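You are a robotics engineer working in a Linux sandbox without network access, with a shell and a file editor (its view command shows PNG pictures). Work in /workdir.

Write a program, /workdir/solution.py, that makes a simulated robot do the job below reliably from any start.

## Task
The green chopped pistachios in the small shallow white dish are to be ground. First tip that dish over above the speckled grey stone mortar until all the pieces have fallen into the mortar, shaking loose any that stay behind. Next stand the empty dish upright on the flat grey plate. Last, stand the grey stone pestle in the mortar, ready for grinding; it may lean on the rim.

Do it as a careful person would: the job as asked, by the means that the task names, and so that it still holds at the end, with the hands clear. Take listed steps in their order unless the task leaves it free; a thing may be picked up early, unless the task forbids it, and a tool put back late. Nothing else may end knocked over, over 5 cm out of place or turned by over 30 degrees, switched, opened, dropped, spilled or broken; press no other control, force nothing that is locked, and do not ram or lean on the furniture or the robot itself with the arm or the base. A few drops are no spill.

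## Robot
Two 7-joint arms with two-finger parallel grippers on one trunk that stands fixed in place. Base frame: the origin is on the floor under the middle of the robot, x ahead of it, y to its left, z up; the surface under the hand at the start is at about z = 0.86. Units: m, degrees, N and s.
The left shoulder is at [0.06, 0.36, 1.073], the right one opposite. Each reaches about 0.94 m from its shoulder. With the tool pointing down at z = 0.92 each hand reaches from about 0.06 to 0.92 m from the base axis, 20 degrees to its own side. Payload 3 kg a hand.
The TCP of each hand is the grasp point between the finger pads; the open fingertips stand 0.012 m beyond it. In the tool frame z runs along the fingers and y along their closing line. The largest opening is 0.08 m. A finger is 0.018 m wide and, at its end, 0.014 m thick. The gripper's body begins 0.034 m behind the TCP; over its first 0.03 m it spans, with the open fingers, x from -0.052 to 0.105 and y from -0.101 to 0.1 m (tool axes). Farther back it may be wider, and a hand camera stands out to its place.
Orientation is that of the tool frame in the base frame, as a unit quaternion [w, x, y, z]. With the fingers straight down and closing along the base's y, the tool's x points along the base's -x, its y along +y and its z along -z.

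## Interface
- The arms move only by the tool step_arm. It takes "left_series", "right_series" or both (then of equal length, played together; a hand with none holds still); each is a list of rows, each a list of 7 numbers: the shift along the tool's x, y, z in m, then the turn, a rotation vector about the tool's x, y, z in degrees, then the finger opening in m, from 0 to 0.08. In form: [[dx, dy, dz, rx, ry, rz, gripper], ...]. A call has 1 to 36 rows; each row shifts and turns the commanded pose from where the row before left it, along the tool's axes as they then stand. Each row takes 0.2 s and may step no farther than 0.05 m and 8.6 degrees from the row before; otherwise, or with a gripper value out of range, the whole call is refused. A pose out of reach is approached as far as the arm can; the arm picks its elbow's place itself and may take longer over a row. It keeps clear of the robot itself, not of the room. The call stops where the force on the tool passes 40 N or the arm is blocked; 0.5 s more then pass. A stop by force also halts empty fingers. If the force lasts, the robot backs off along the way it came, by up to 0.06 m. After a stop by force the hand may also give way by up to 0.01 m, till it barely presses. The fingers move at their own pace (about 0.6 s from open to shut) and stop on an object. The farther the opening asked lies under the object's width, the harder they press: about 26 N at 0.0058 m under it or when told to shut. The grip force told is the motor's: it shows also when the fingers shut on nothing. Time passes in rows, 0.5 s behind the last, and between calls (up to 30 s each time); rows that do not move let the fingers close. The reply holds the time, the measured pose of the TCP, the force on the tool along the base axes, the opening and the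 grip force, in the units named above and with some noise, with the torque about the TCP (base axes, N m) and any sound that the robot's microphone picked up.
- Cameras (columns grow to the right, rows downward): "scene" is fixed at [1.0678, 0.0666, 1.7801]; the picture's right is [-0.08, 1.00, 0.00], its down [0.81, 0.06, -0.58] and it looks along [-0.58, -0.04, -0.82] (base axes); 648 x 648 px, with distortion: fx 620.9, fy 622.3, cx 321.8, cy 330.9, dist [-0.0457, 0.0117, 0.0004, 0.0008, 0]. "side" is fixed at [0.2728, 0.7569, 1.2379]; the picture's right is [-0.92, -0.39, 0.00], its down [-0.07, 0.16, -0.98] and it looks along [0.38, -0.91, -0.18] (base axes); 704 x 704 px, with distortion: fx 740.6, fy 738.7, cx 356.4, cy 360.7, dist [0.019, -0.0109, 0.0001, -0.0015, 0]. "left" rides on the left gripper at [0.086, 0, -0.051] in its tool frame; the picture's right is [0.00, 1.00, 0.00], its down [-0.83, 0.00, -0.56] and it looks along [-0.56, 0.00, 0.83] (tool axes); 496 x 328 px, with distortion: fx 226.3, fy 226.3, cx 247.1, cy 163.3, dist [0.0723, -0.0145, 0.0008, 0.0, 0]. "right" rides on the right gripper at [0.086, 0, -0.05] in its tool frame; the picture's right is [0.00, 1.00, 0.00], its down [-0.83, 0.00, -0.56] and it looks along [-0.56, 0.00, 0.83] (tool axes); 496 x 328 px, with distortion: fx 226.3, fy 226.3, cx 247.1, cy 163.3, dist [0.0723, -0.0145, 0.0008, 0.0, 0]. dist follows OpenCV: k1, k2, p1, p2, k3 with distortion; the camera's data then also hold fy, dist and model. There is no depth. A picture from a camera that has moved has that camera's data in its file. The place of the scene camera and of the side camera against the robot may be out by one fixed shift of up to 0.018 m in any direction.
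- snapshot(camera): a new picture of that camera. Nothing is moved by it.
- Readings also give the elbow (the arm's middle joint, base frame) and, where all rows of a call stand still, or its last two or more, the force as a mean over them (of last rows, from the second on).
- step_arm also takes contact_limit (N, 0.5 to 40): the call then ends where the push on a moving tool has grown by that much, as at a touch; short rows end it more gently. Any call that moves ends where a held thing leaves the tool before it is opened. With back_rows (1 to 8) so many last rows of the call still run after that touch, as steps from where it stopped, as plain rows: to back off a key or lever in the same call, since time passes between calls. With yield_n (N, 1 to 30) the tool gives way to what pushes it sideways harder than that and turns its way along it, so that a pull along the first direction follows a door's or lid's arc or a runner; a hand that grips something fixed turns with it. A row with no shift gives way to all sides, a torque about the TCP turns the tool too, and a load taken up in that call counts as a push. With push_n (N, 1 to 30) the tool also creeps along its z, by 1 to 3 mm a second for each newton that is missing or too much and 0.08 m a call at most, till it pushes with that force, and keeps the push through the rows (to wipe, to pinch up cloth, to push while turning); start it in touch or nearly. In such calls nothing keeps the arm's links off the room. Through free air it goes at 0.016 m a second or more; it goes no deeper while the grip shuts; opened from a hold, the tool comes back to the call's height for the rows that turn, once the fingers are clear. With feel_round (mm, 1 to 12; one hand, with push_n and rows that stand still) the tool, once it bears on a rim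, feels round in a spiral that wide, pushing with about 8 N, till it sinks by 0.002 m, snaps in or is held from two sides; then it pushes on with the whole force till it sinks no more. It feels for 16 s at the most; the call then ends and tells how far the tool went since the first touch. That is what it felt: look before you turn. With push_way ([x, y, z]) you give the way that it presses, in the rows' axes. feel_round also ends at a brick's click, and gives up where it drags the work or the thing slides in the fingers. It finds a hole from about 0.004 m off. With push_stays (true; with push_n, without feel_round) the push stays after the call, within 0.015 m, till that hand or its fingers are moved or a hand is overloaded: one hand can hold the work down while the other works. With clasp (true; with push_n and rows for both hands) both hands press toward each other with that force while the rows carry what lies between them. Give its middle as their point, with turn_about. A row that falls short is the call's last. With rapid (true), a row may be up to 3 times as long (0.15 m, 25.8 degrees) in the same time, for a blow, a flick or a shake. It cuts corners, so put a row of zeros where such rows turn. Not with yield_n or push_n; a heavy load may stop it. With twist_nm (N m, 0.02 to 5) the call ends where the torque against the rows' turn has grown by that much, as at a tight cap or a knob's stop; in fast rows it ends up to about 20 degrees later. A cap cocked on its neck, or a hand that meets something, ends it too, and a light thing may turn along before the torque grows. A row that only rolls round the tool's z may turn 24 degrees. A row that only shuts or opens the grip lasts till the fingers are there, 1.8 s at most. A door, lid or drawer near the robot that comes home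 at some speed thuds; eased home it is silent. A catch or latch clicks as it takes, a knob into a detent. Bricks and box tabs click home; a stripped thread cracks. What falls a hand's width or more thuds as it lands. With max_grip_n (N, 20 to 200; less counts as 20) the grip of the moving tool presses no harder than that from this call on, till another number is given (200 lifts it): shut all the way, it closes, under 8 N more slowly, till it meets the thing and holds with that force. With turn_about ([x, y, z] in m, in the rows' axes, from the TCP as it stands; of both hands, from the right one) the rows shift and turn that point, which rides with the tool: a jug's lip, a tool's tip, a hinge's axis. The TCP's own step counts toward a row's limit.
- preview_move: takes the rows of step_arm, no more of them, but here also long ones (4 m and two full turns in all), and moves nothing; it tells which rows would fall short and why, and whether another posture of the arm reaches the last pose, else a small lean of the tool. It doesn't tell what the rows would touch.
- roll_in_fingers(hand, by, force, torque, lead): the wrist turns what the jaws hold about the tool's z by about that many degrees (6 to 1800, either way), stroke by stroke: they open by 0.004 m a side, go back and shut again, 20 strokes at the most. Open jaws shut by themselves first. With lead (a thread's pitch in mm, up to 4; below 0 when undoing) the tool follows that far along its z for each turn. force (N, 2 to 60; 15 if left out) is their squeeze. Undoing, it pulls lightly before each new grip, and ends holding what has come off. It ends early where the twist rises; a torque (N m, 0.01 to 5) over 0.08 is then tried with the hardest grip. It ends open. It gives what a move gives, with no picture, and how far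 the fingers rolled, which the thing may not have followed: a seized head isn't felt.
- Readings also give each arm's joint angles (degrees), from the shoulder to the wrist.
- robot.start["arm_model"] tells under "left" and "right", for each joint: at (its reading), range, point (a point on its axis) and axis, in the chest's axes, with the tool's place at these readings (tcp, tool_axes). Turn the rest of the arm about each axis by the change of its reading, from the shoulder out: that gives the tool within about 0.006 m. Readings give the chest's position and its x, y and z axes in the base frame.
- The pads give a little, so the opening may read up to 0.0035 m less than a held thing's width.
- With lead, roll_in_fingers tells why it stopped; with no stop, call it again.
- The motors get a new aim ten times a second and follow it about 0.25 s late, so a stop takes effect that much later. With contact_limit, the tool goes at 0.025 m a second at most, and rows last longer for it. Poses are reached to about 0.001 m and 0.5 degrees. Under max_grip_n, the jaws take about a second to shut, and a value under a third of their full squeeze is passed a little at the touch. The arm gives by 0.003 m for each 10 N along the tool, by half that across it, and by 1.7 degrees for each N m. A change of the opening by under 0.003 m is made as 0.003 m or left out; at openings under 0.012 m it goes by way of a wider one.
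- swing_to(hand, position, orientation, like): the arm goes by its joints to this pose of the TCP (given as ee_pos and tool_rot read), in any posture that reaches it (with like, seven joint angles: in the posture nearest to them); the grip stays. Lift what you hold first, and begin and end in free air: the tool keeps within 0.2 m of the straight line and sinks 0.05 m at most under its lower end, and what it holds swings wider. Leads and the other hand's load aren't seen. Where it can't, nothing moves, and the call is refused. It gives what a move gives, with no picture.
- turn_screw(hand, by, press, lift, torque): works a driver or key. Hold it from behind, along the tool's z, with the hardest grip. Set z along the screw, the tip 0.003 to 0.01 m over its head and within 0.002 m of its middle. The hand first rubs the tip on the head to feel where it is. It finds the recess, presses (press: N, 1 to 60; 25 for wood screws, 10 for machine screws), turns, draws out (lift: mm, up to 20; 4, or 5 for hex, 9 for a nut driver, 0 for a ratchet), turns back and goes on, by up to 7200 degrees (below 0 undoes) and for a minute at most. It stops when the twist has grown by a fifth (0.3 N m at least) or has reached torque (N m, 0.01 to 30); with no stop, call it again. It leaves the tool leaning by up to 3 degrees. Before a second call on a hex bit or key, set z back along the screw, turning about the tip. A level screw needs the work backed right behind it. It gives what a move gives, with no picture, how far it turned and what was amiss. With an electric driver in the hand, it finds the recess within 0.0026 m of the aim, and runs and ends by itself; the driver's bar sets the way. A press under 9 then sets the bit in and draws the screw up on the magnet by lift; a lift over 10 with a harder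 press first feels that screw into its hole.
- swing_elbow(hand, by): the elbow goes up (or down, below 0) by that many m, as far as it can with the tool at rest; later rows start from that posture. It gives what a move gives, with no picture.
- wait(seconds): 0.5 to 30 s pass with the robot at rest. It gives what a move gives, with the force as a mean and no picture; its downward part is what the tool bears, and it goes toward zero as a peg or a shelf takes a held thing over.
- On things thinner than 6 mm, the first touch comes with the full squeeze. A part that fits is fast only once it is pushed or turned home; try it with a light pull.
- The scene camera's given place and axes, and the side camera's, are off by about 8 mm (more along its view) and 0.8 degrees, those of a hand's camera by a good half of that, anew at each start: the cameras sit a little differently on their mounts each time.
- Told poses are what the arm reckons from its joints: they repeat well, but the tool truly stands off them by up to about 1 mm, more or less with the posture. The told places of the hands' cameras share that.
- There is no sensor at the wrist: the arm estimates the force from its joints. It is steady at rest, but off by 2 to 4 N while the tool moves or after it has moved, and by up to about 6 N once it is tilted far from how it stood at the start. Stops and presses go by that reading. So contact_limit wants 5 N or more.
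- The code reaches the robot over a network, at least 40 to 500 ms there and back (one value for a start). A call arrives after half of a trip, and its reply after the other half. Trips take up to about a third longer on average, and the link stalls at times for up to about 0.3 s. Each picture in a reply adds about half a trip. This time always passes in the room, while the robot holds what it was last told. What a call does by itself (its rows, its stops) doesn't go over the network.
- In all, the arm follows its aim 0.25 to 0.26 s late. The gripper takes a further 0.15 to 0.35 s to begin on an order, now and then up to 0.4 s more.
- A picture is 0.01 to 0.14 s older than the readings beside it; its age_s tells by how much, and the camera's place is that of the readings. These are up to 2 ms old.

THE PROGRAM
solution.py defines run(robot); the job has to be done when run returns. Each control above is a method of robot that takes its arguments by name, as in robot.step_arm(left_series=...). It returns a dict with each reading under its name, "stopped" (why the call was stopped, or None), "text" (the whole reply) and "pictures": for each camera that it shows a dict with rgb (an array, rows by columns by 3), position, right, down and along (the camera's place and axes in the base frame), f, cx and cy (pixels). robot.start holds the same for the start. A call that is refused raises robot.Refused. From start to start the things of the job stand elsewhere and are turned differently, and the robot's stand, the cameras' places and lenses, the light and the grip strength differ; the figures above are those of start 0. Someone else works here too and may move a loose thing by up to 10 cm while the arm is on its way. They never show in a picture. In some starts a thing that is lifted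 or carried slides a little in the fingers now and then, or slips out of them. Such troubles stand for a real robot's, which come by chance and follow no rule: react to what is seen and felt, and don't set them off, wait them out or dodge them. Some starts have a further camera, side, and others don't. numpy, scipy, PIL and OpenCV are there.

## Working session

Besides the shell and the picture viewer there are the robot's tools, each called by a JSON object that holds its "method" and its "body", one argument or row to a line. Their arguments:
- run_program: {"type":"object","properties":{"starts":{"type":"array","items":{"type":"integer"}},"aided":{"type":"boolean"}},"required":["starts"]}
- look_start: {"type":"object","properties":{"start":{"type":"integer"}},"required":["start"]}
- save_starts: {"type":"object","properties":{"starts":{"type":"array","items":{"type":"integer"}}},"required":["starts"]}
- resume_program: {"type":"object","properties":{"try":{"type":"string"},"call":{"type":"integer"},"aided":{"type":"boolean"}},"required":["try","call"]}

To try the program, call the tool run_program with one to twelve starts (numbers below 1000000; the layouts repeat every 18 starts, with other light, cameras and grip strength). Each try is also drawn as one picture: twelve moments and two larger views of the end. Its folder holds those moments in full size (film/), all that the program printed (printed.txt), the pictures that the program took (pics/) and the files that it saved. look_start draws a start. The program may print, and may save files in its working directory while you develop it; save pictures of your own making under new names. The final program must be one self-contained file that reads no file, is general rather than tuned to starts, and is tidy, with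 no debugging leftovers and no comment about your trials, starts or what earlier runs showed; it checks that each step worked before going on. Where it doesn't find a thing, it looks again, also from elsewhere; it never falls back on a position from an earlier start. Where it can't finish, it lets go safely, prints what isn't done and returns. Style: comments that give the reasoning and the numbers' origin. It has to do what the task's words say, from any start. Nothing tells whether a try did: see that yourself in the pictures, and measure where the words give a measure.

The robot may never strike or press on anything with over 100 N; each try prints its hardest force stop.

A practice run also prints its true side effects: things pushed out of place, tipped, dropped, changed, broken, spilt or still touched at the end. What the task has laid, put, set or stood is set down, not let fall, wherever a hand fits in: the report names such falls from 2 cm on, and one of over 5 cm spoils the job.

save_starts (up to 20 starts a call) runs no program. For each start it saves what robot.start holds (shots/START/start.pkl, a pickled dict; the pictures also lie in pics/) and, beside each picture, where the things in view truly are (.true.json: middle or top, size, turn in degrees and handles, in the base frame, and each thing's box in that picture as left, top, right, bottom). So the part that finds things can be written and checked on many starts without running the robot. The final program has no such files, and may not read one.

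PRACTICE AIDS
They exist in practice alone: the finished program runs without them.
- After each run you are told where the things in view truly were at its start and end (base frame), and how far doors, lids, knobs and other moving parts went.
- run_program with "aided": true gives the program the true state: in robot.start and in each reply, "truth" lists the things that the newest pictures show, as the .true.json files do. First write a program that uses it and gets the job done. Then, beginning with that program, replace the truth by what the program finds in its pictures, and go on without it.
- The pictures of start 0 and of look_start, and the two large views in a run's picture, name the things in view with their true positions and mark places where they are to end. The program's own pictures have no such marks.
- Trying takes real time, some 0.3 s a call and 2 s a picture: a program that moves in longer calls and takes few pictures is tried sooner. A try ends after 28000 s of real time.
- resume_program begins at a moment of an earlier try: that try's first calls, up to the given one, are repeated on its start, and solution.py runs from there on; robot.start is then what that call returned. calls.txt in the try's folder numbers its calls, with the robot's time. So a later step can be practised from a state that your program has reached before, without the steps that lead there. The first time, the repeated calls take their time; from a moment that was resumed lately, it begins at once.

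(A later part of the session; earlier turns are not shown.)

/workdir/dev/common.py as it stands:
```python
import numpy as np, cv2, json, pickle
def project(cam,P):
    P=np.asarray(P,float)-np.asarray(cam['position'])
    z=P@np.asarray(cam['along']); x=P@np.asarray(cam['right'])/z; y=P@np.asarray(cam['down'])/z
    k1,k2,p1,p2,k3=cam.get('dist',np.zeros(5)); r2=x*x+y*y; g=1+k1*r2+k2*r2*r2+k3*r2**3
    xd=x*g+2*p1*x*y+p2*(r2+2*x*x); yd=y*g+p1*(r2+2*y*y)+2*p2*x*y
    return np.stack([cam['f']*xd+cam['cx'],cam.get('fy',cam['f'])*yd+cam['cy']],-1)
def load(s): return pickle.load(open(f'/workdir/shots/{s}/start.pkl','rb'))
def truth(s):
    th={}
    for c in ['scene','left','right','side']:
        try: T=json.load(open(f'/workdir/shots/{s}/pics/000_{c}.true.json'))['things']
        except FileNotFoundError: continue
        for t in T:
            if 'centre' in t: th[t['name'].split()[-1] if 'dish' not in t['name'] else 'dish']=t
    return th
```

{"method": "save_starts", "body": {
  "starts": [38,39,40,41,42,43,44,45,46,47,48,49,50,51,52,53,1054,2055,30056,400057]
}}

```text
shots/38: start.pkl, pics/000_scene.true.json, pics/000_right.true.json, pics/000_left.true.json, pics/000_side.true.json
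shots/39: start.pkl, pics/000_scene.true.json, pics/000_right.true.json, pics/000_left.true.json, pics/000_side.true.json
shots/40: start.pkl, pics/000_scene.true.json, pics/000_right.true.json, pics/000_left.true.json, pics/000_side.true.json
shots/41: start.pkl, pics/000_scene.true.json, pics/000_right.true.json, pics/000_left.true.json, pics/000_side.true.json
shots/42: start.pkl, pics/000_scene.true.json, pics/000_right.true.json, pics/000_left.true.json, pics/000_side.true.json
shots/43: start.pkl, pics/000_scene.true.json, pics/000_right.true.json, pics/000_left.true.json, pics/000_side.true.json
shots/44: start.pkl, pics/000_scene.true.json, pics/000_right.true.json, pics/000_left.true.json, pics/000_side.true.json
shots/45: start.pkl, pics/000_scene.true.json, pics/000_right.true.json, pics/000_left.true.json, pics/000_side.true.json
shots/46: start.pkl, pics/000_scene.true.json, pics/000_right.true.json, pics/000_left.true.json, pics/000_side.true.json
shots/47: start.pkl, pics/000_scene.true.json, pics/000_right.true.json, pics/000_left.true.json, pics/000_side.true.json
shots/48: start.pkl, pics/000_scene.true.json, pics/000_right.true.json, pics/000_left.true.json, pics/000_side.true.json
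shots/49: start.pkl, pics/000_scene.true.json, pics/000_right.true.json, pics/000_left.true.json, pics/000_side.true.json
shots/50: start.pkl, pics/000_scene.true.json, pics/000_right.true.json, pics/000_left.true.json, pics/000_side.true.json
shots/51: start.pkl, pics/000_scene.true.json, pics/000_right.true.json, pics/000_left.true.json, pics/000_side.true.json
shots/52: start.pkl, pics/000_scene.true.json, pics/000_right.true.json, pics/000_left.true.json, pics/000_side.true.json
shots/53: start.pkl, pics/000_scene.true.json, pics/000_right.true.json, pics/000_left.true.json, pics/000_side.true.json
shots/1054: start.pkl, pics/000_scene.true.json, pics/000_right.true.json, pics/000_left.true.json, pics/000_side.true.json
shots/2055: start.pkl, pics/000_scene.true.json, pics/000_right.true.json, pics/000_left.true.json, pics/000_side.true.json
shots/30056: start.pkl, pics/000_scene.true.json, pics/000_right.true.json, pics/000_left.true.json, pics/000_side.true.json
shots/400057: start.pkl, pics/000_scene.true.json, pics/000_right.true.json, pics/000_left.true.json, pics/000_side.true.json
```

```bash
cd /workdir; python3 -c "
import sys,os; sys.path.insert(0,'dev')
from common import *
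for s in sorted(map(int,os.listdir('shots'))):
    if s<18 or 22<s<50: continue
    d=load(s); t=truth(s)
    print(s,s%18,[(c,p.get('model'),p['rgb'].shape[:2],p['f']) for c,p in d['pictures'].items()],t['dish']['centre'],t['pestle']['centre'],t['pestle']['yaw'])
print(set((c,p.get('model'),p['rgb'].shape[:2]) for s in os.listdir('shots') for c,p in load(s)['pictures'].items()))
print([s for s in os.listdir('shots') if 'side' not in load(s)['pictures']])
"
```

```text
18 0 [('scene', 'radial', (648, 648), 577.3), ('right', 'radial', (328, 496), 226.3), ('left', 'radial', (328, 496), 226.3), ('side', 'radial', (704, 704), 959.6)] [0.782, 0.055, 0.875] [0.776, 0.217, 0.879] 166.0
19 1 [('scene', 'radial', (648, 648), 633.1), ('right', 'radial', (328, 496), 226.3), ('left', 'radial', (328, 496), 226.3), ('side', 'radial', (704, 704), 751.5)] [0.902, 0.285, 0.875] [0.706, 0.179, 0.879] -96.0
20 2 [('scene', 'radial', (648, 648), 591.6), ('right', 'radial', (328, 496), 226.3), ('left', 'radial', (328, 496), 226.3), ('side', 'radial', (704, 704), 755.5)] [0.871, 0.272, 0.875] [0.581, 0.333, 0.879] -28.0
21 3 [('scene', 'radial', (648, 648), 542.3), ('right', 'radial', (328, 496), 226.3), ('left', 'radial', (328, 496), 226.3), ('side', 'radial', (704, 704), 682.1)] [0.85, 0.273, 0.875] [0.555, 0.139, 0.879] 59.0
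22 4 [('scene', 'radial', (648, 648), 575.3), ('right', 'radial', (328, 496), 226.3), ('left', 'radial', (328, 496), 226.3), ('side', 'radial', (704, 704), 619.6)] [0.667, 0.215, 0.875] [0.834, 0.261, 0.879] 39.0
50 14 [('scene', 'radial', (648, 648), 701.6), ('right', 'radial', (328, 496), 226.3), ('left', 'radial', (328, 496), 226.3), ('side', 'radial', (704, 704), 741.9)] [0.709, 0.114, 0.875] [0.661, 0.326, 0.879] -13.0
51 15 [('scene', 'radial', (648, 648), 556.3), ('right', 'radial', (328, 496), 226.3), ('left', 'radial', (328, 496), 226.3), ('side', 'radial', (704, 704), 673.0)] [0.907, 0.287, 0.875] [0.597, 0.374, 0.879] 107.0
52 16 [('scene', 'radial', (648, 648), 559.2), ('right', 'radial', (328, 496), 226.3), ('left', 'radial', (328, 496), 226.3), ('side', 'radial', (704, 704), 724.4)] [0.769, 0.018, 0.875] [0.722, 0.216, 0.879] 95.0
53 17 [('scene', 'radial', (648, 648), 678.5), ('right', 'radial', (328, 496), 226.3), ('left', 'radial', (328, 496), 226.3), ('side', 'radial', (704, 704), 667.0)] [0.781, 0.105, 0.875] [0.784, 0.28, 0.879] 158.0
1054 10 [('scene', 'radial', (648, 648), 547.2), ('right', 'radial', (328, 496), 226.3), ('left', 'radial', (328, 496), 226.3), ('side', 'radial', (704, 704), 704.2)] [0.922, 0.275, 0.875] [0.694, 0.042, 0.879] 91.0
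2055 3 [('scene', 'radial', (648, 648), 534.2), ('right', 'radial', (328, 496), 226.3), ('left', 'radial', (328, 496), 226.3), ('side', 'radial', (704, 704), 685.5)] [0.85, 0.273, 0.875] [0.555, 0.139, 0.879] 59.0
30056 14 [('scene', 'radial', (648, 648), 635.1), ('right', 'radial', (328, 496), 226.3), ('left', 'radial', (328, 496), 226.3), ('side', 'radial', (704, 704), 778.8)] [0.709, 0.114, 0.875] [0.661, 0.326, 0.879] -13.0
400057 7 [('scene', 'radial', (648, 648), 545.6), ('right', 'radial', (328, 496), 226.3), ('left', 'radial', (328, 496), 226.3), ('side', 'radial', (704, 704), 723.9)] [0.764, 0.158, 0.875] [0.859, 0.324, 0.879] 24.0
{('side', 'radial', (704, 704)), ('right', 'radial', (328, 496)), ('left', 'radial', (328, 496)), ('scene', 'radial', (648, 648))}
[]
```

```bash
mkdir -p /workdir/src; cd /workdir; cat > src/a_head.py <<'E'
"""Tip the pistachios into the mortar, stand the dish on the plate, stand the pestle in the mortar.

The things are found by fitting their known shapes to the pictures.  Every move is chosen among many
candidates by a model of the arm, and every step is checked by sight or touch before the next begins.
Lengths are in m, angles in degrees, places in the base frame unless said otherwise.
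"""
import itertools
from functools import cached_property

import cv2
import numpy as np
from scipy import ndimage
from scipy.spatial.transform import Rotation

# ---------------------------------------------------------------- the things, as measured in pictures

TABLE = 0.86                                    # height of the table top, from the robot's data
AREA = ((0.35, 1.10), (-0.62, 0.62))            # x and y range of the table top that the hands reach
DISH_R, DISH_H = 0.0413, 0.0295                 # crest of the dish's rim: radius, height over its foot
DISH_FOOT_R = 0.025
DISH_WALL = 16                                  # the upper wall leans outward by this much
MORTAR_R, MORTAR_H, MORTAR_BORE = 0.065, 0.090, 0.051
MORTAR_FLOOR = 0.024                            # inner floor over the table
MORTAR_RINGS = np.array([(0.0635, 0.087), (0.0625, 0.058), (0.0555, 0.036), (0.041, 0.002)])  # (radius, height)
PLATE_R, PLATE_H, PLATE_FLOOR = 0.099, 0.019, 0.009
PESTLE_LEN = 0.151
# The pestle as a chain of balls: (distance from the thick tip, radius).
PESTLE_BALLS = np.array([(0.019, 0.0190), (0.028, 0.0193), (0.040, 0.0180), (0.052, 0.0160), (0.064, 0.0143),
                         (0.076, 0.0135), (0.088, 0.0135), (0.100, 0.0138), (0.112, 0.0142), (0.124, 0.0146),
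                         (0.137, 0.0143)])
BULB = PESTLE_BALLS[0, 0]                       # the thick end is a ball of this radius
PESTLE_SLOPE = -0.042                           # a lying pestle's axis sinks so much per m toward the thin end

UP = np.array([0.0, 0.0, 1.0])


# ---------------------------------------------------------------- geometry

def unit(v):
    return v / np.maximum(np.linalg.norm(v, axis=-1, keepdims=True), 1e-9)


def dot(a, b):
    return np.sum(a * b, axis=-1, keepdims=True)


def heading(angle):
    """Level unit vector(s) at this angle from the base's x."""
    a = np.radians(angle)
    return np.stack([np.cos(a), np.sin(a), np.zeros_like(a)], -1)


def bearing(v):
    return np.degrees(np.arctan2(v[..., 1], v[..., 0]))


def turn(axis, angle):
    """Rotation matrix (or matrices) about an axis."""
    return Rotation.from_rotvec(unit(np.asarray(axis, float)) * np.radians(angle)[..., None]).as_matrix()


def angle_between(a, b):
    return np.degrees(np.arccos(np.clip(dot(unit(a), unit(b))[..., 0], -1, 1)))


def on_table(xy, height=0.0):
    xy = np.asarray(xy, float)[..., :2]
    return np.concatenate([xy, np.full(xy.shape[:-1] + (1,), TABLE + height)], -1)


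def apart(a, b):
    """Level distance."""
    return np.linalg.norm(np.asarray(a)[..., :2] - np.asarray(b)[..., :2], axis=-1)


def lattice(*axes):
    return np.stack(np.meshgrid(*axes, indexing='ij'), -1).reshape(-1, len(axes))


def ramp(x, zero, one):
    return np.clip((x - zero) / (one - zero), 0, 1)

E
cat > src/b_vision.py <<'E'

# ---------------------------------------------------------------- pictures

def blur(image, sigma):
    return cv2.GaussianBlur(image, (0, 0), sigma)


class View:
    """A picture with its camera, and the maps that the shape fits sample.

    Brightness and colour are taken as logarithms, so that differences are ratios and hold in any light.
    """

    def __init__(self, picture, shift=0.0):
        self.eye = np.array(picture['position'], float) + shift
        self.axes = np.array([picture['right'], picture['down'], picture['along']], float)
        self.focal = np.array([picture['f'], picture.get('fy', picture['f'])])
        self.centre = np.array([picture['cx'], picture['cy']])
        self.dist = picture.get('dist', np.zeros(5))
        self.rgb = picture['rgb'].astype(np.float32)
        self.clear = np.ones(self.rgb.shape[:2], np.uint8)

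    def project(self, points):
        """Pixels (column, row) of points; those behind or far beside the camera land outside the picture."""
        local = (points - self.eye) @ self.axes.T
        x, y = np.moveaxis(local[..., :2] / np.maximum(local[..., 2:], 1e-4), -1, 0)
        k1, k2, p1, p2, k3 = self.dist
        r2 = np.minimum(x * x + y * y, 2.5)       # the lens polynomial holds only about as far as the corners
        gain = 1 + r2 * (k1 + r2 * (k2 + r2 * k3))
        bent = np.stack([x * gain + 2 * p1 * x * y + p2 * (r2 + 2 * np.minimum(x * x, r2)),
                         y * gain + 2 * p2 * x * y + p1 * (r2 + 2 * np.minimum(y * y, r2))], -1)
        bent[(x * x + y * y > 2.5) | (local[..., 2] < 0.01)] = -9
        return bent * self.focal + self.centre

    def sample(self, points, *maps):
        """For each point: whether it is in clear view, and the value of each map there."""
        where = np.moveaxis(self.project(points), -1, 0)[::-1]
        seen = ndimage.map_coordinates(self.clear, where, order=0) > 0
        return [seen] + [ndimage.map_coordinates(m, where, order=1) for m in maps]

    def hide(self, corners):
        """Leave out what the convex body with these corners covers."""
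        pixels = self.project(corners)
        pixels = pixels[np.abs(pixels - self.centre).max(1) < 8 * self.focal[0]]
        if len(pixels) > 2:
            cv2.fillConvexPoly(self.clear, cv2.convexHull(np.round(pixels).astype(np.int32)), 0)

    def pixel(self, points):
        """Size of a pixel at these points."""
        return np.linalg.norm(points - self.eye, axis=-1, keepdims=True) / self.focal[0]

    @cached_property
    def raw(self):
        return np.log(self.rgb.mean(2) + 20)       # the offset keeps the grain of dark parts small

    @cached_property
    def light(self):
        return blur(self.raw, 0.8)

    @cached_property
    def tint(self):
        """log(green/red) and log(green/blue), against the picture's bright, pale parts (marble, robot)."""
        red, green, blue = np.moveaxis(np.log(blur(self.rgb, 1.0) + 12), -1, 0)
        tint = np.stack([green - red, green - blue])
        pale = (self.light > np.percentile(self.light, 70)) & (np.abs(tint).max(0) < 0.3)
        return tint - (np.median(tint[:, pale], axis=1)[:, None, None] if pale.any() else 0)

    @cached_property
    def grey(self):
        return ramp(np.abs(self.tint).max(0), 0.24, 0.14)

    @cached_property
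    def green(self):
        """Pistachio colour: yellowish green, unlike both the pure green ramekin and the yellow foods."""
        over_red, over_blue = self.tint
        return ramp(over_blue, 0.15, 0.3) * ramp(over_red, 0.0, 0.06) * ramp(over_red / np.maximum(over_blue, 0.1), 0.8, 0.55)

    @cached_property
    def stone(self):
        """Grey speckle: brightness that changes in every direction, which an edge or a shadow does not."""
        gx, gy = cv2.Sobel(self.light, -1, 1, 0) / 8, cv2.Sobel(self.light, -1, 0, 1) / 8
        xx, yy, xy = blur(gx * gx, 2), blur(gy * gy, 2), blur(gx * gy, 2)
        weakest = np.sqrt(np.maximum((xx + yy) / 2 - np.hypot((xx - yy) / 2, xy), 0))
        return ramp(weakest, 0.005, 0.013) * self.grey

    @cached_property
    def plain(self):
        """Grey or white surface without edges; the median passes over the marble's thin veins."""
        detail = cv2.medianBlur(np.abs(self.light - blur(self.raw, 2.5)), 5)
        return ramp(detail, 0.022, 0.010) * self.grey


def share(values, seen):
    """Mean over the points in view; a shape that is mostly hidden counts for less."""
    return np.sum(values * seen, -1) / np.maximum(seen.sum(-1), 0.6 * seen.shape[-1])


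def climb(score, guess, step, rounds):
    """Maximise score(candidates, coarseness) on ever finer lattices; coarseness halves from 1."""
    guess, step = np.array(guess, float), np.array(step, float)
    offsets = lattice(*[range(-2, 3) if len(guess) <= 3 else range(-1, 2)] * len(guess))
    offsets = offsets[np.argsort(np.abs(offsets).sum(1), kind='stable')]      # a tie stays put
    for coarse in 0.5 ** np.arange(rounds):
        for _ in range(4):
            candidates = guess + offsets * step * coarse
            values = score(candidates, coarse)
            guess = candidates[values.argmax()]
            if np.abs(offsets[values.argmax()]).max() < np.abs(offsets).max():
                break
    return guess, values.max()


def search(score, candidates, step, rounds, tries=3, spacing=0.04):
    """Climb from the best few candidates that lie apart; gives the best fit and its score."""
    values = np.concatenate([score(part, 1.0) for part in np.array_split(candidates, len(candidates) // 2000 + 1)])
    fits = []
    for _ in range(tries):
        best = candidates[values.argmax()]
        fits.append(climb(score, best, step, rounds))
        values[apart(candidates, best) < spacing] = -np.inf
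    return max(fits, key=lambda fit: fit[1])


def places(step, near=None, within=0.0):
    """Lattice of (x, y) over the whole table, or round a place."""
    if near is None:
        return lattice(*[np.arange(low, high, step) for low, high in AREA])
    span = np.arange(-within, within + step / 2, step)
    return np.asarray(near)[:2] + lattice(span, span)


def across(view, points, normals, width, *maps):
    """Each map's values a width (at least 1.3 pixels) inside and outside an outline."""
    reach = normals * np.maximum(width, 1.3 * view.pixel(points))
    inner, outer = view.sample(points - reach, *maps), view.sample(points + reach, *maps)
    return [inner[0] & outer[0]] + inner[1:] + outer[1:]


def circle(view, centres, axes, radius, count):
    """Points of circles, with their outward normals as the camera sees them."""
    first = unit(np.cross(axes, [0.6, 0.8, 0.01]))[..., None, :]
    second = np.cross(axes[..., None, :], first)
    angle = np.linspace(0, 2 * np.pi, count, endpoint=False)[:, None]
    spokes = np.cos(angle) * first + np.sin(angle) * second
    points = centres[:, None] + radius * spokes
    normals = unit(np.cross(points - view.eye, np.cross(axes[..., None, :], spokes)))
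    return points, normals * np.sign(dot(normals, spokes))


def stone_score(view, points, normals, core, width):
    """How well speckled stone fills an outline: speckle in the core, and a darker, rougher inner side."""
    seen, stone_in, light_in, stone_out, light_out = across(view, points, normals, width, view.stone, view.light)
    edge = share(np.clip((light_out - light_in) / 0.25, -0.3, 1), seen)
    seen, stone_in, stone_out = across(view, points, normals, width + 1.5 * view.pixel(points), view.stone)
    border = share(stone_in - stone_out, seen)
    seen, stone = view.sample(core, view.stone)
    return (edge + border) / 2 * share(stone, seen)


def mortar_score(view, xy, width):
    foot = on_table(xy)[:, None]
    sight = unit(foot + UP * 0.06 - view.eye)
    side = unit(np.cross(sight, UP) + 1e-6)
    angle = np.linspace(0.05, 2 * np.pi + 0.05, 36, endpoint=False)[:, None]
    normals = np.cos(angle) * side + np.sin(angle) * np.cross(side, sight)
    for _ in range(2):
        # The outline in each direction is the ring that reaches out farthest; the second pass adds perspective.
        level = normals * [1, 1, 0]
        ring = MORTAR_RINGS[np.argmax(np.linalg.norm(level, axis=-1, keepdims=True) * MORTAR_RINGS[:, 0]
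                                      + normals[..., 2:] * MORTAR_RINGS[:, 1], -1)]
        points = foot + unit(level) * ring[..., :1] + UP * ring[..., 1:]
        ray = unit(points - view.eye)
        normals = unit(normals - ray * dot(normals, ray))
    middle = points.mean(1, keepdims=True)
    core = np.concatenate([middle + (points[:, ::3] - middle) * 0.7, middle + (points[:, 1::6] - middle) * 0.3], 1)
    return stone_score(view, points, normals, core, width)


def pestle_score(view, tips, axes, width):
    """tips: the thick ends; axes: unit vectors toward the thin ends."""
    balls = tips[:, None] + axes[:, None] * PESTLE_BALLS[:, :1]
    side = unit(np.cross(axes[:, None], balls - view.eye))
    lengthwise = unit(np.cross(balls - view.eye, side))
    angle = np.radians([-55, -20, 20, 55])[:, None]
    thick_cap = np.sin(angle) * side[:, :1] - np.cos(angle) * lengthwise[:, :1]
    thin_cap = np.sin(angle) * side[:, -1:] + np.cos(angle) * lengthwise[:, -1:]
    normals = np.concatenate([side, -side, thick_cap, thin_cap], 1)
    count = len(PESTLE_BALLS)
    ball = list(range(count)) * 2 + [0] * 4 + [count - 1] * 4
    return stone_score(view, balls[:, ball] + normals * PESTLE_BALLS[ball, 1:], normals, balls, width)


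def lying_pestle(pose):
    """Thick tip and axis of a pestle that lies at (x, y of its middle, bearing of its thin end)."""
    axis = unit(heading(pose[..., 2]) + UP * PESTLE_SLOPE)
    return on_table(pose, 0.0205) - heading(pose[..., 2]) * PESTLE_LEN / 2, axis


def rim_score(view, centres, axes, width):
    """The dish's rim shows as a line that is brighter than both the shaded inner wall and what lies outside."""
    points, normals = circle(view, centres, axes, DISH_R, 48)
    seen, inner, outer = across(view, points, normals, width + 0.001 + view.pixel(points), view.light)
    _, crest, grey = view.sample(points, view.light, view.grey)
    line = np.clip((crest - inner) / 0.06, -1, 1) + np.clip((crest - outer) / 0.06, -0.5, 1)
    return share(line / 2 * grey, seen)


def plate_score(view, xy, width):
    """A plain grey disc with a sharp edge, darker than the marble beyond its shadow."""
    centres = on_table(xy, PLATE_H)
    points, normals = circle(view, centres, UP, PLATE_R, 36)
    seen, inner, outer = across(view, points, normals, width, view.light)
    edge = share(np.minimum(np.abs(outer - inner) / 0.1, 1), seen)
    spokes = points - centres[:, None]
    seen_in, plain, inner = view.sample(centres[:, None] + spokes * np.resize([0.85, 0.6, 0.3], 36)[:, None], view.plain, view.light)
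    seen_out, grey, outer = view.sample(points + normals * 0.018, view.grey, view.light)
    darker = share(ramp(outer - inner, 0.0, 0.15) * grey, seen_in & seen_out)
    return edge * darker * share(plain, seen_in)


def find_mortar(view, near=None):
    return search(lambda xy, coarse: mortar_score(view, xy, 0.008 * coarse), places(0.016, near, 0.128), (0.008, 0.008), 5)


def find_plate(view, near=None):
    return search(lambda xy, coarse: plate_score(view, xy, 0.009 * coarse), places(0.012, near, 0.132), (0.008, 0.008), 5)


def find_pestle(view, near=None):
    def score(pose, coarse):
        return pestle_score(view, *lying_pestle(pose), 0.005 * coarse)

    spots = places(0.008, near, 0.128)
    seen, stone = view.sample(on_table(spots, 0.017), view.stone)
    spots = spots[seen & (stone > 0.4)]
    if not len(spots):
        return None, 0.0
    angles = np.arange(0.0, 180, 12)
    poses = np.column_stack([np.repeat(spots, len(angles), 0), np.tile(angles, len(spots))])
    pose, value = search(score, poses, (0.004, 0.004, 5), 4)
    return max((pose, value), climb(score, pose + [0, 0, 180], (0.004, 0.004, 5), 4), key=lambda fit: fit[1])


def find_pistachios(view, near=None):
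    """Middle of a patch of pistachio colour as wide as the dish's floor, with nothing coloured round it."""
    def score(xy, _):
        seen, green = view.sample(on_table(xy, 0.011)[:, None] + heading(np.arange(0.0, 3300, 137.5))
                                  * np.linspace(0.004, 0.026, 24)[:, None], view.green)
        seen_round, grey = view.sample(on_table(xy, DISH_H)[:, None] + heading(np.arange(0.0, 360, 20)) * 0.046, view.grey)
        return share(green, seen) * share(grey, seen_round)

    return search(score, places(0.01, near, 0.13), (0.005, 0.005), 3)


def find_dish(view, near, within, base=0.0):
    """The upright dish by its rim; base is the height of what it stands on."""
    return search(lambda xy, coarse: rim_score(view, on_table(xy, base + DISH_H), UP, 0.002 * coarse),
                  places(0.002, near, within), (0.001, 0.001), 3, spacing=0.006)


def camera_shift(view, tcp, tool, opening):
    """How far a hand's camera sits off its told place, in tool axes, from where it sees the dark finger pads.

    The pads are 0.1 m from the lens, so they show a shift well, and the camera's small turn hardly matters.
    """
    x, tip, back, thick = PAD
    edges = [((x, 0.003, tip), (x, thick - 0.001, tip), (1, 0, 1)), ((-x, 0.003, back), (-x, thick - 0.001, back), (-1, 0, -1)),
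             ((x, thick, tip), (x, thick, back), (0, 1, 0)), ((x, thick, back), (-x, thick, back), (0, 1, 0))]
    points = np.concatenate([np.linspace(a, b, 9)[1:-1] for a, b, _ in edges]) + [0, opening / 2, 0]
    normals = np.repeat([unit(np.array(n, float)) for _, _, n in edges], 7, 0)
    points = np.concatenate([points, points * [1, -1, 1]]) @ tool.T + tcp
    normals = np.concatenate([normals, normals * [1, -1, 1]]) @ tool.T

    def score(shifts, coarse):
        seen, inner, outer = across(view, points - (shifts @ tool.T)[:, None], normals, 0.002 * coarse, view.light)
        return share(np.tanh((outer - inner) / 0.5), seen)

    return search(score, lattice(*[np.arange(-0.012, 0.0121, 0.002)] * 3), (0.001,) * 3, 4, spacing=0.004)
E
cat > dev/tv.py <<'E'
import sys,os,time; sys.path.insert(0,'dev')
from common import load,truth
exec(open('src/a_head.py').read()); exec(open('src/b_vision.py').read())
def quat2R(q): return Rotation.from_quat(q[1:]+q[:1]).as_matrix()
S=sorted(map(int,os.listdir('shots')))
E
cat > dev/tpad.py <<'E'
exec(open('dev/tv.py').read())
V=[]
for s in S:
    d=load(s)
    for h in('left','right'): V.append((View(d['pictures'][h]),np.array(d[h+'_ee_pos']),quat2R(d[h+'_tool_rot']),d[h+'_width']))
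for PAD in eval(sys.argv[1]):
    r=[camera_shift(*v) for v in V]; sh=np.array([a for a,b in r]); sc=np.array([b for a,b in r])
    print(PAD,'mean',(sh.mean(0)*1000).round(2),'sd',(sh.std(0)*1000).round(2),'max',(np.abs(sh).max(0)*1000).round(1),'score',sc.mean().round(3),sc.min().round(2))
E
time python3 dev/tpad.py "[(.00875,.012,-.0065,.0105),(.00875,.012,-.0065,.009),(.00875,.012,-.005,.0105),(.0095,.012,-.005,.0105),(.008,.012,-.005,.0105),(.00875,.012,-.004,.0105)]"
```

```text
(0.00875, 0.012, -0.0065, 0.0105) mean [ 1.96  0.37 -2.39] sd [3.46 3.31 4.55] max [12.9  9.4 18.8] score 0.547 0.39
(0.00875, 0.012, -0.0065, 0.009) mean [-0.61  0.45 -0.97] sd [3.51 3.29 4.49] max [10.4  9.1 17. ] score 0.561 0.37
(0.00875, 0.012, -0.005, 0.0105) mean [ 2.35  0.28 -1.08] sd [3.52 3.31 4.46] max [13.2  9.4 17.1] score 0.617 0.39
(0.0095, 0.012, -0.005, 0.0105) mean [ 2.27  0.43 -1.14] sd [3.95 3.64 4.64] max [17.1 17.4 17.5] score 0.612 0.42
(0.008, 0.012, -0.005, 0.0105) mean [ 1.88  0.71 -0.6 ] sd [3.43 3.37 4.48] max [12.9  9.3 15.9] score 0.607 0.41
(0.00875, 0.012, -0.004, 0.0105) mean [ 1.97  0.33 -0.09] sd [3.47 3.31 4.46] max [12.9  9.5 16. ] score 0.727 0.47
real	0m46.944s
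user	0m40.458s
sys	0m6.477s
```

```bash
cd /workdir; time python3 dev/tpad.py "[(.00875,.012,-.003,.0095),(.00875,.012,-.0035,.0095),(.00875,.012,-.0035,.0088),(.008,.012,-.004,.0095),(.0095,.012,-.003,.0095),(.008,.012,-.0035,.0092),(.00875,.012,-.0025,.0095),(.00875,.011,-.004,.0095),(.00875,.0115,-.0035,.0102)]"
```

```text
(0.00875, 0.012, -0.003, 0.0095) mean [0.1  0.34 1.73] sd [3.34 3.25 4.31] max [11.   9.3 14. ] score 0.769 0.53
(0.00875, 0.012, -0.0035, 0.0095) mean [0.31 0.31 1.27] sd [3.39 3.25 4.37] max [11.1  9.3 14.5] score 0.748 0.48
(0.00875, 0.012, -0.0035, 0.0088) mean [-0.73  0.29  1.91] sd [3.36 3.21 4.31] max [10.   9.1 13.6] score 0.734 0.46
(0.008, 0.012, -0.004, 0.0095) mean [-0.17  0.38  1.05] sd [3.47 3.21 4.4 ] max [10.8  8.8 13.9] score 0.661 0.45
(0.0095, 0.012, -0.003, 0.0095) mean [0.79 0.31 1.53] sd [3.37 3.25 4.36] max [11.5  9.3 14.4] score 0.782 0.53
(0.008, 0.012, -0.0035, 0.0092) mean [-0.82  0.37  1.75] sd [3.39 3.21 4.33] max [10.1  9.1 13.1] score 0.686 0.51
(0.00875, 0.012, -0.0025, 0.0095) mean [-0.1   0.33  2.18] sd [3.33 3.24 4.31] max [10.8  9.3 13.6] score 0.767 0.55
(0.00875, 0.011, -0.004, 0.0095) mean [0.1  0.34 0.73] sd [3.34 3.25 4.31] max [11.   9.3 15. ] score 0.769 0.53
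(0.00875, 0.0115, -0.0035, 0.0102) mean [1.13 0.34 0.59] sd [3.38 3.28 4.35] max [12.   9.4 15.2] score 0.761 0.54
real	1m9.604s
user	1m0.900s
sys	0m8.853s
```

```bash
cd /workdir; python3 - <<'E'
s=open('src/a_head.py').read()
s=s.replace("UP = np.array","""PAD = (0.009, 0.0108, -0.0042, 0.0095)          # a dark finger pad: half width, z of its tip and back, thickness

UP = np.array""")
open('src/a_head.py','w').write(s)
E
cat > dev/tfind.py <<'E'
exec(open('dev/tv.py').read())
import pickle
out=[]
part=int(sys.argv[1])
for s in S[part::2]:
    d=load(s); T=truth(s)
    for c,pic in d['pictures'].items():
        v=View(pic)
        if c in('left','right'):
            R=quat2R(d[c+'_tool_rot']); p=np.array(d[c+'_ee_pos']); sh,_=camera_shift(v,p,R,d[c+'_width']); v=View(pic,R@sh)
            for sg in(-1,1): v.hide(lattice((-.01,.01),(sg*.039,sg*.058),(-.006,.013))@R.T+p); v.hide(lattice((-.011,.011),(sg*.048,sg*.07),(-.03,-.003))@R.T+p)
        for n,f in(('mortar',find_mortar),('plate',find_plate),('pestle',find_pestle),('dish',find_pistachios)):
            t0=time.time(); x,q=f(v); tr=np.array(T[n]['centre']); vis=bool(v.sample(tr[None])[0][0])
            if x is None: x=np.zeros(3)
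            dy=0
            if n=='pestle': dy=(x[2]-T[n]['yaw'])%360-180
            out.append((s,c,n,vis,(x[:2]-tr[:2])*1000,dy,q,time.time()-t0))
            if n=='dish':
                t0=time.time(); x,q=find_dish(v,x,.02); out.append((s,c,'rim',vis,(x[:2]-tr[:2])*1000,0,q,time.time()-t0))
pickle.dump(out,open(f'/tmp/f{part}.pkl','wb'))
E
cat > dev/tfind2.py <<'E'
import pickle,numpy as np
o=pickle.load(open('/tmp/f0.pkl','rb'))+pickle.load(open('/tmp/f1.pkl','rb'))
for n in('mortar','plate','pestle','dish','rim'):
    for c in('scene','side','left','right'):
        r=[x for x in o if x[1]==c and x[2]==n]; e=np.array([np.linalg.norm(x[4]) for x in r]); q=np.array([x[6] for x in r]); ok=e<(70 if c in('scene','side') else 25)
        vis=np.array([x[3] for x in r]); fl=np.array([abs(x[5])>30 for x in r])
        if not ok.any(): continue
        print(f"{n:6} {c:5} vis {vis.sum()} ok {ok.sum()} flip {(fl&ok).sum()} err med {np.median(e[ok]):.1f} max {e[ok].max():.1f} bias {np.mean([x[4] for x,k in zip(r,ok) if k],0).round(1)} q ok {np.percentile(q[ok],[0,10,50]).round(2)} bad {np.sort(q[~ok])[::-1][:4].round(2)} t {np.mean([x[7] for x in r]):.2f}", [x[0] for x,k,w in sorted(zip(r,ok,vis),key=lambda a:-a[0][6]) if not k][:4])
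E
export OMP_NUM_THREADS=1; time (python3 dev/tfind.py 0 & python3 dev/tfind.py 1; wait); python3 dev/tfind2.py
```

```text
mortar scene vis 58 ok 58 flip 0 err med 19.5 max 48.9 bias [-0.4 -2.5] q ok [0.34 0.35 0.39] bad [] t 0.18 []
mortar side  vis 58 ok 57 flip 0 err med 14.5 max 35.1 bias [ 0.4 -3.4] q ok [0.31 0.34 0.39] bad [0.33] t 0.20 [3]
mortar left  vis 58 ok 57 flip 0 err med 5.7 max 15.0 bias [-2.2 -0.2] q ok [0.37 0.44 0.5 ] bad [0.45] t 0.16 [1]
mortar right vis 56 ok 57 flip 0 err med 6.1 max 23.0 bias [-3.8 -1. ] q ok [0.36 0.42 0.47] bad [0.33] t 0.16 [34]
plate  scene vis 58 ok 58 flip 0 err med 17.7 max 44.9 bias [-7.3 -1.7] q ok [0.38 0.47 0.65] bad [] t 0.16 []
plate  side  vis 58 ok 56 flip 0 err med 19.2 max 57.6 bias [-0.3 -3.8] q ok [0.23 0.36 0.47] bad [0.34 0.22] t 0.16 [37, 23]
plate  left  vis 14 ok 10 flip 0 err med 14.8 max 22.8 bias [-0.1 11.5] q ok [0.49 0.53 0.74] bad [0.8  0.76 0.59 0.46] t 0.15 [40, 49, 24, 16]
plate  right vis 56 ok 57 flip 0 err med 4.7 max 20.1 bias [-3.1  1.4] q ok [0.41 0.67 0.82] bad [0.43] t 0.15 [34]
pestle scene vis 58 ok 53 flip 40 err med 20.3 max 51.7 bias [-2.6 -1. ] q ok [0.4  0.42 0.46] bad [0.59 0.52 0.44 0.44] t 0.65 [36, 3, 27, 47]
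pestle side  vis 58 ok 50 flip 42 err med 14.0 max 50.5 bias [ 0.6 -0.8] q ok [0.38 0.42 0.48] bad [0.49 0.49 0.44 0.44] t 0.96 [25, 1, 41, 21]
pestle left  vis 58 ok 47 flip 18 err med 8.6 max 22.1 bias [-7.4  1. ] q ok [0.48 0.49 0.55] bad [0.56 0.53 0.52 0.51] t 0.62 [14, 25, 22, 29]
pestle right vis 46 ok 36 flip 3 err med 9.3 max 23.8 bias [-6.1 -6.6] q ok [0.45 0.59 0.66] bad [0.73 0.73 0.71 0.71] t 0.68 [3, 26, 400057, 38]
dish   scene vis 58 ok 58 flip 0 err med 16.7 max 52.0 bias [-4.4  4.5] q ok [0.59 0.85 0.94] bad [] t 0.05 []
dish   side  vis 58 ok 52 flip 0 err med 34.7 max 66.9 bias [10.1 -3.4] q ok [0.04 0.35 0.68] bad [0.34 0.31 0.06 0.04] t 0.05 [48, 46, 34, 39]
dish   left  vis 58 ok 58 flip 0 err med 3.8 max 9.9 bias [-0.3 -0.5] q ok [0.65 0.75 0.84] bad [] t 0.05 []
dish   right vis 53 ok 56 flip 0 err med 4.8 max 15.0 bias [0.7 0.5] q ok [0.22 0.63 0.78] bad [0.15 0.12] t 0.05 [12, 4]
rim    scene vis 58 ok 58 flip 0 err med 17.0 max 44.0 bias [-4.7  1.3] q ok [0.55 0.6  0.66] bad [] t 0.02 []
rim    side  vis 58 ok 54 flip 0 err med 25.6 max 54.4 bias [ 7.5 -4.4] q ok [0.17 0.5  0.57] bad [0.53 0.47 0.43 0.35] t 0.02 [18, 39, 1054, 34]
rim    left  vis 58 ok 58 flip 0 err med 4.9 max 12.4 bias [-4.  -1.8] q ok [0.48 0.53 0.57] bad [] t 0.02 []
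rim    right vis 53 ok 56 flip 0 err med 6.5 max 19.9 bias [-4. -5.] q ok [0.41 0.56 0.6 ] bad [0.4  0.37] t 0.02 [12, 4]
real	2m18.065s
user	4m27.868s
sys	0m0.663s
```

```bash
cd /workdir; cat >> dev/tv.py <<'E'
import pickle
def crop(v,pts,S=380,mark=True,pad=.65):
    uv=v.project(pts); m=(uv.min(0)+uv.max(0))/2; h=(uv.max(0)-uv.min(0)).max()*pad
    k=S/(2*h); M=np.array([[k,0,S/2-k*m[0]],[0,k,S/2-k*m[1]]])
    im=cv2.warpAffine(v.rgb.astype(np.uint8),M,(S,S),flags=cv2.INTER_CUBIC)
    for p in uv@M[:,:2].T+M[:,2]: cv2.circle(im,tuple(int(round(x)) for x in p),1,(255,0,0),-1)
    return im
def outline(f,*a):
    global stone_score
    keep=stone_score; got=[]
    stone_score=lambda v,p,n,c,w: got.append(p[0])
    f(*a); stone_score=keep; return got[0]
def sheet(ims,cols,out='pics/a.png'):
    while len(ims)%cols: ims.append(ims[0]*0)
    cv2.imwrite(out,np.vstack([np.hstack(ims[i:i+cols]) for i in range(0,len(ims),cols)])[:,:,::-1])
def label(im,t): cv2.putText(im,t,(3,14),0,.45,(255,255,0),1); return im
E
cat > dev/t1.py <<'E'
exec(open('dev/tv.py').read())
ims=[]
for s,c in [(9,'side'),(12,'side'),(2,'side'),(14,'scene'),(17,'scene'),(36,'scene'),(3,'scene'),(14,'left'),(25,'left'),(3,'right')]:
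    v=View(load(s)['pictures'][c]); x,q=find_pestle(v); T=truth(s)['pestle']
    ims.append(label(crop(v,outline(pestle_score,v,*lying_pestle(x[None]),0)),f"{s} {c} {q:.2f} {(x[2]-T['yaw'])%360-180:.0f}"))
sheet(ims,5)
E
python3 dev/t1.py
```

```text
(no output)
```

View /workdir/pics/a.png

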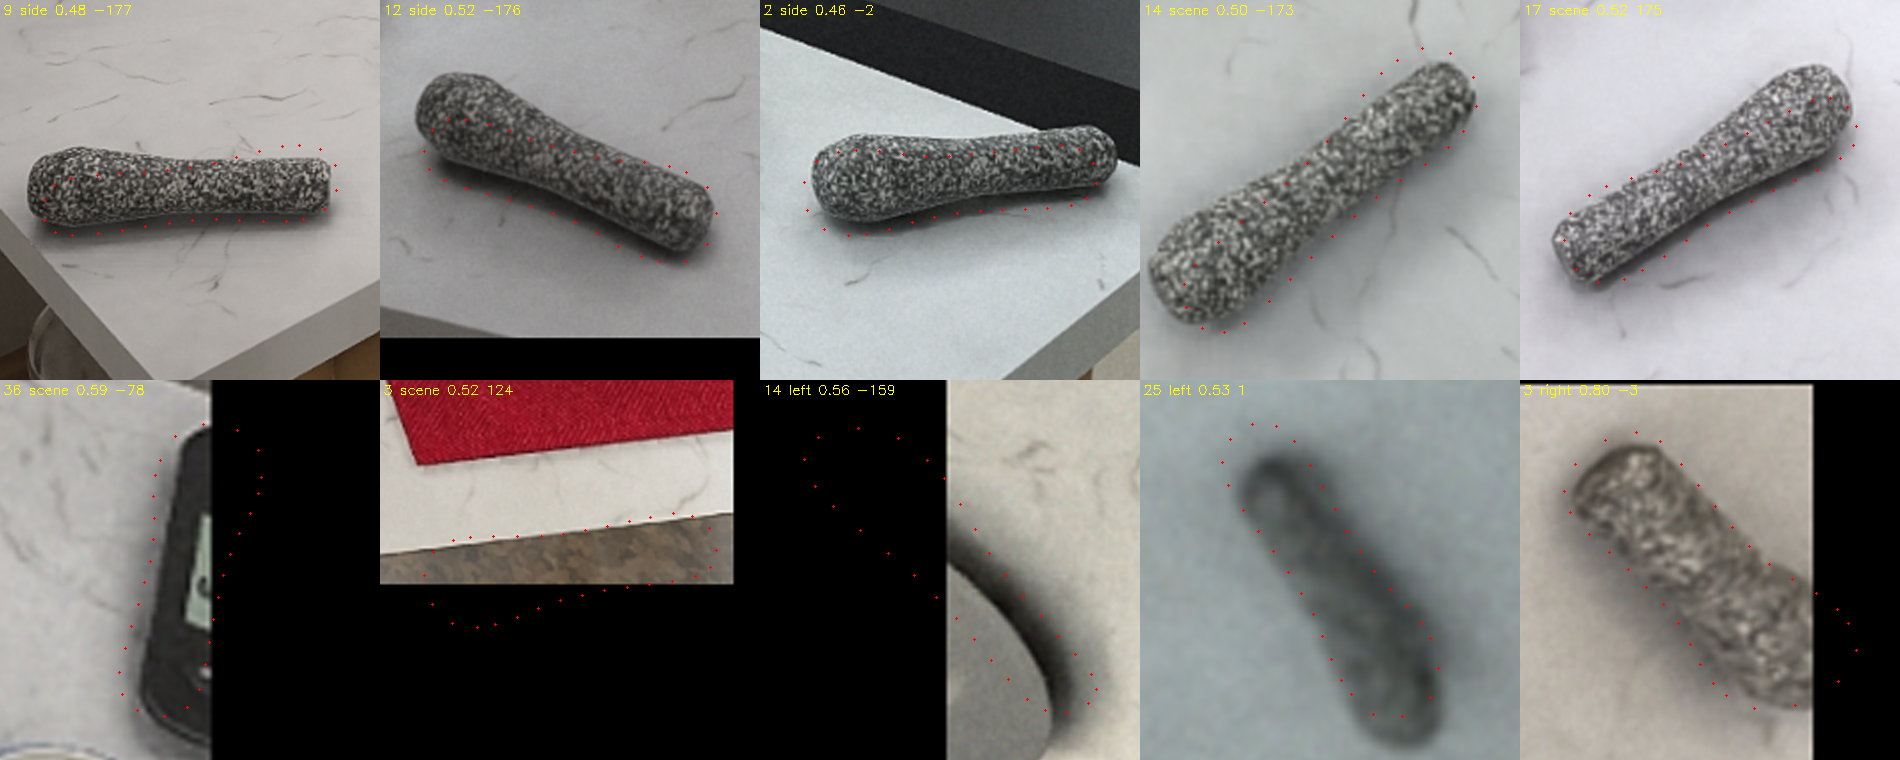

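```bash
cd /workdir; python3 - <<'E'
s=open('src/b_vision.py').read()
a=s.index("def stone_score"); b=s.index("def mortar_score")
s=s[:a]+'''def stone_score(view, points, normals, core, width):
    """How well speckled stone fills an outline: darker inside its edge, speckled in the core and not round it."""
    seen, inner, outer = across(view, points, normals, width, view.even)
    edge = share(np.tanh((outer - inner) / 0.3), seen)
    beyond = share(*view.sample(points + normals * (width + 6 * view.pixel(points)), view.stone)[::-1])
    filled = share(*view.sample(core, view.stone)[::-1])
    return edge * (0.25 + 0.75 * filled) * (1 - 0.5 * beyond)


'''+s[b:]
s=s.replace('''    @cached_property
    def tint''','''    @cached_property
    def even(self):
        """Brightness with the speckle evened out and the edges kept."""
        return blur(cv2.medianBlur(self.raw, 5), 0.6)

    @cached_property
    def tint''')
s=s.replace("0.6 * seen.shape[-1]","0.85 * seen.shape[-1]")
open('src/b_vision.py','w').write(s)
E
python3 dev/t1.py; export OMP_NUM_THREADS=1;  (python3 dev/tfind.py 0 & python3 dev/tfind.py 1; wait); python3 dev/tfind2.py | head -12
```

```text
mortar scene vis 58 ok 58 flip 0 err med 18.4 max 39.2 bias [-4.7  0.7] q ok [0.24 0.31 0.36] bad [] t 0.16 []
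mortar side  vis 58 ok 58 flip 0 err med 17.9 max 69.8 bias [ 3.7 -3.1] q ok [0.21 0.25 0.34] bad [] t 0.17 []
mortar left  vis 58 ok 55 flip 0 err med 4.6 max 15.4 bias [-2.7  2.1] q ok [0.34 0.38 0.56] bad [0.4  0.37 0.3 ] t 0.13 [14, 27, 28]
mortar right vis 56 ok 54 flip 0 err med 4.3 max 19.5 bias [-3.8 -2.7] q ok [0.29 0.34 0.47] bad [0.35 0.35 0.23 0.21] t 0.13 [27, 34, 16, 19]
plate  scene vis 58 ok 58 flip 0 err med 17.7 max 44.9 bias [-7.3 -1.7] q ok [0.38 0.47 0.65] bad [] t 0.16 []
plate  side  vis 58 ok 56 flip 0 err med 19.2 max 57.6 bias [-0.3 -3.8] q ok [0.23 0.36 0.47] bad [0.34 0.22] t 0.16 [37, 23]
plate  left  vis 14 ok 4 flip 0 err med 10.4 max 23.6 bias [1.9 9.6] q ok [0.46 0.47 0.49] bad [0.61 0.5  0.46 0.46] t 0.14 [5, 2055, 16, 41]
plate  right vis 56 ok 56 flip 0 err med 4.7 max 23.5 bias [-2.2  1.1] q ok [0.22 0.54 0.76] bad [0.43 0.16] t 0.15 [34, 16]
pestle scene vis 58 ok 44 flip 3 err med 17.9 max 47.5 bias [-5.5  1.2] q ok [0.36 0.4  0.46] bad [0.48 0.46 0.46 0.46] t 0.46 [36, 47, 46, 39]
pestle side  vis 58 ok 51 flip 23 err med 15.2 max 46.2 bias [-0.5  2.2] q ok [0.28 0.37 0.45] bad [0.49 0.41 0.37 0.35] t 0.69 [1, 21, 52, 10]
pestle left  vis 58 ok 49 flip 0 err med 4.3 max 12.1 bias [-3.8  0.2] q ok [0.42 0.53 0.58] bad [0.67 0.55 0.53 0.53] t 0.44 [1, 49, 40, 33]
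pestle right vis 46 ok 40 flip 1 err med 7.9 max 21.0 bias [-4.8 -6.4] q ok [0.49 0.53 0.69] bad [0.64 0.61 0.6  0.58] t 0.49 [3, 9, 10, 47]
```

View /workdir/pics/a.png

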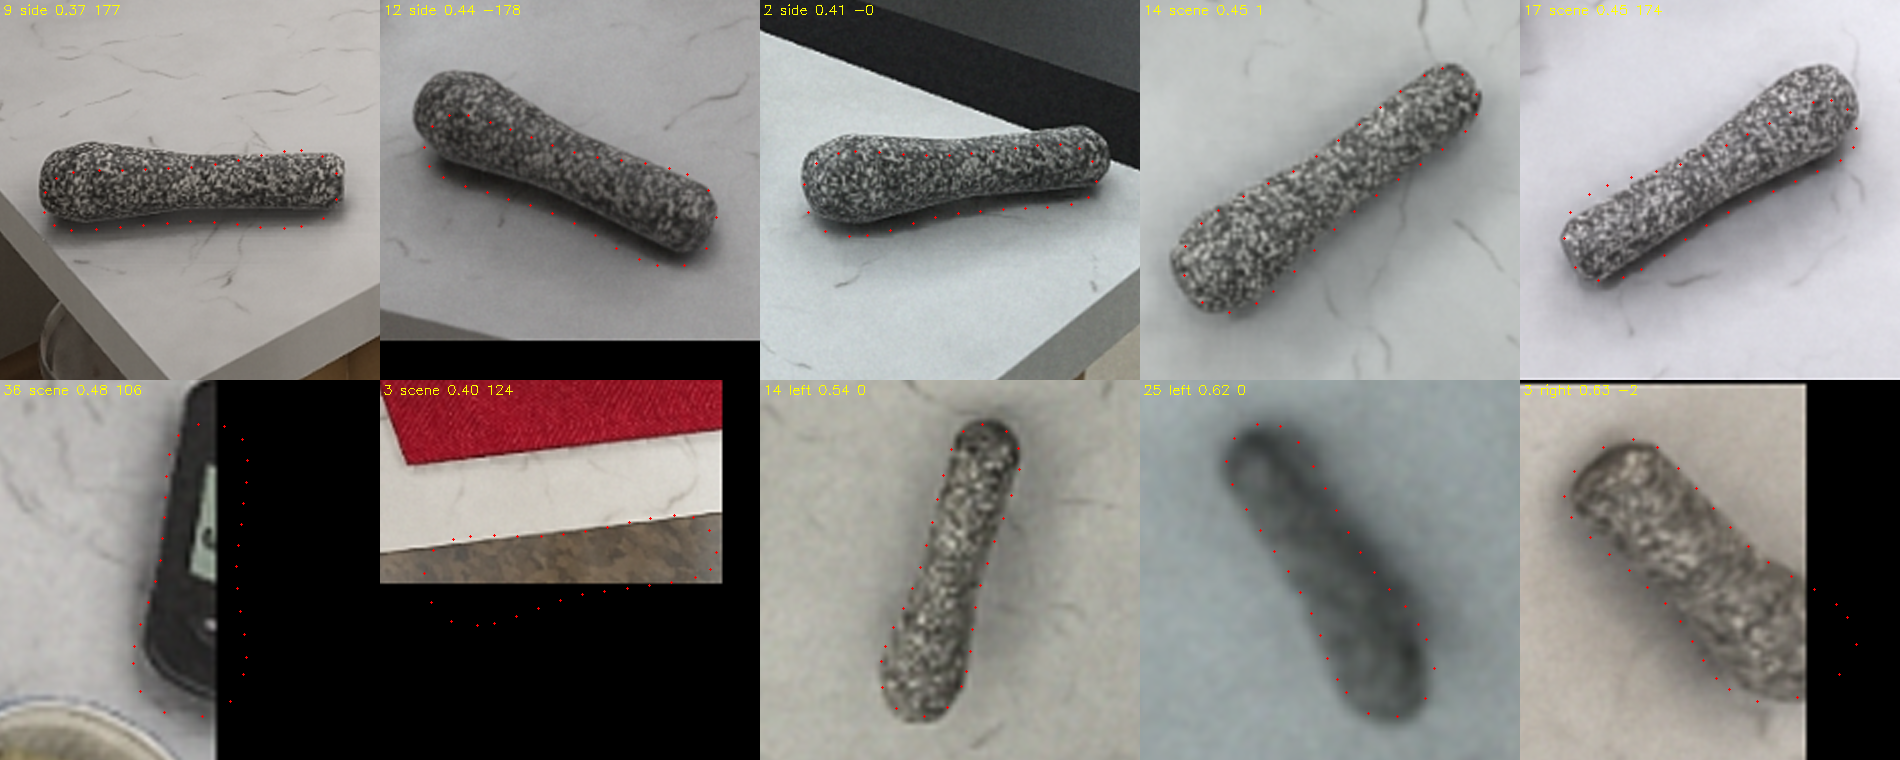

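```bash
cd /workdir; python3 - <<'E'
s=open('src/b_vision.py').read()
a=s.index("def stone_score"); b=s.index("def mortar_score")
s=s[:a]+'''def stone_score(view, points, normals, core, width):
    """How well speckled stone fills an outline.

    The speckle tells the stone from its shadow but is smeared by some pixels; the edge then places it.
    """
    pixel = view.pixel(points)
    seen, inner, outer = across(view, points, normals, width, view.even)
    edge = share(np.tanh((outer - inner) / 0.3), seen)
    seen, stone, light = view.sample(np.concatenate([core, points - normals * (width + 2 * pixel)], 1), view.stone, view.even)
    filled = share(stone, seen)
    shade = np.sum(light * seen, 1, keepdims=True) / np.maximum(seen.sum(1, keepdims=True), 1)
    seen, stone, light, grey = view.sample(points + normals * (width + 5 * pixel), view.stone, view.even, view.grey)
    free = share((1 - stone) * (0.4 + 0.6 * grey * ramp(light - shade, 0.0, 0.2)), seen)
    return (0.4 + 0.6 * edge) * (0.15 + 0.85 * filled) * free


'''+s[b:]
open('src/b_vision.py','w').write(s)
E
python3 dev/t1.py; export OMP_NUM_THREADS=1;  (python3 dev/tfind.py 0 & python3 dev/tfind.py 1; wait); python3 dev/tfind2.py | head -12 | grep -v plate
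```

```text
mortar scene vis 58 ok 57 flip 0 err med 17.3 max 37.9 bias [-4.9  1.4] q ok [0.25 0.29 0.33] bad [0.25] t 0.21 [1054]
mortar side  vis 58 ok 55 flip 0 err med 14.8 max 68.3 bias [-1.9  0.9] q ok [0.21 0.24 0.3 ] bad [0.24 0.23 0.23] t 0.22 [16, 19, 31]
mortar left  vis 58 ok 57 flip 0 err med 4.7 max 21.0 bias [-2.7  2.7] q ok [0.33 0.41 0.57] bad [0.25] t 0.18 [28]
mortar right vis 56 ok 54 flip 0 err med 4.3 max 18.3 bias [-3.4 -2.1] q ok [0.35 0.45 0.55] bad [0.35 0.34 0.24 0.23] t 0.18 [34, 27, 16, 19]
pestle scene vis 58 ok 55 flip 3 err med 18.4 max 46.8 bias [-5.1  0.5] q ok [0.41 0.44 0.52] bad [0.51 0.42 0.38] t 0.72 [3, 33, 11]
pestle side  vis 58 ok 53 flip 13 err med 20.2 max 49.0 bias [ 2.3 -1.4] q ok [0.3  0.37 0.46] bad [0.49 0.41 0.38 0.37] t 1.08 [43, 2, 12, 21]
pestle left  vis 58 ok 58 flip 0 err med 4.4 max 13.5 bias [-3.7  0.1] q ok [0.43 0.51 0.61] bad [] t 0.70 []
pestle right vis 46 ok 44 flip 2 err med 8.5 max 24.5 bias [-4.5 -6.5] q ok [0.42 0.52 0.75] bad [0.65 0.46 0.44 0.44] t 0.76 [15, 49, 44, 27]
```

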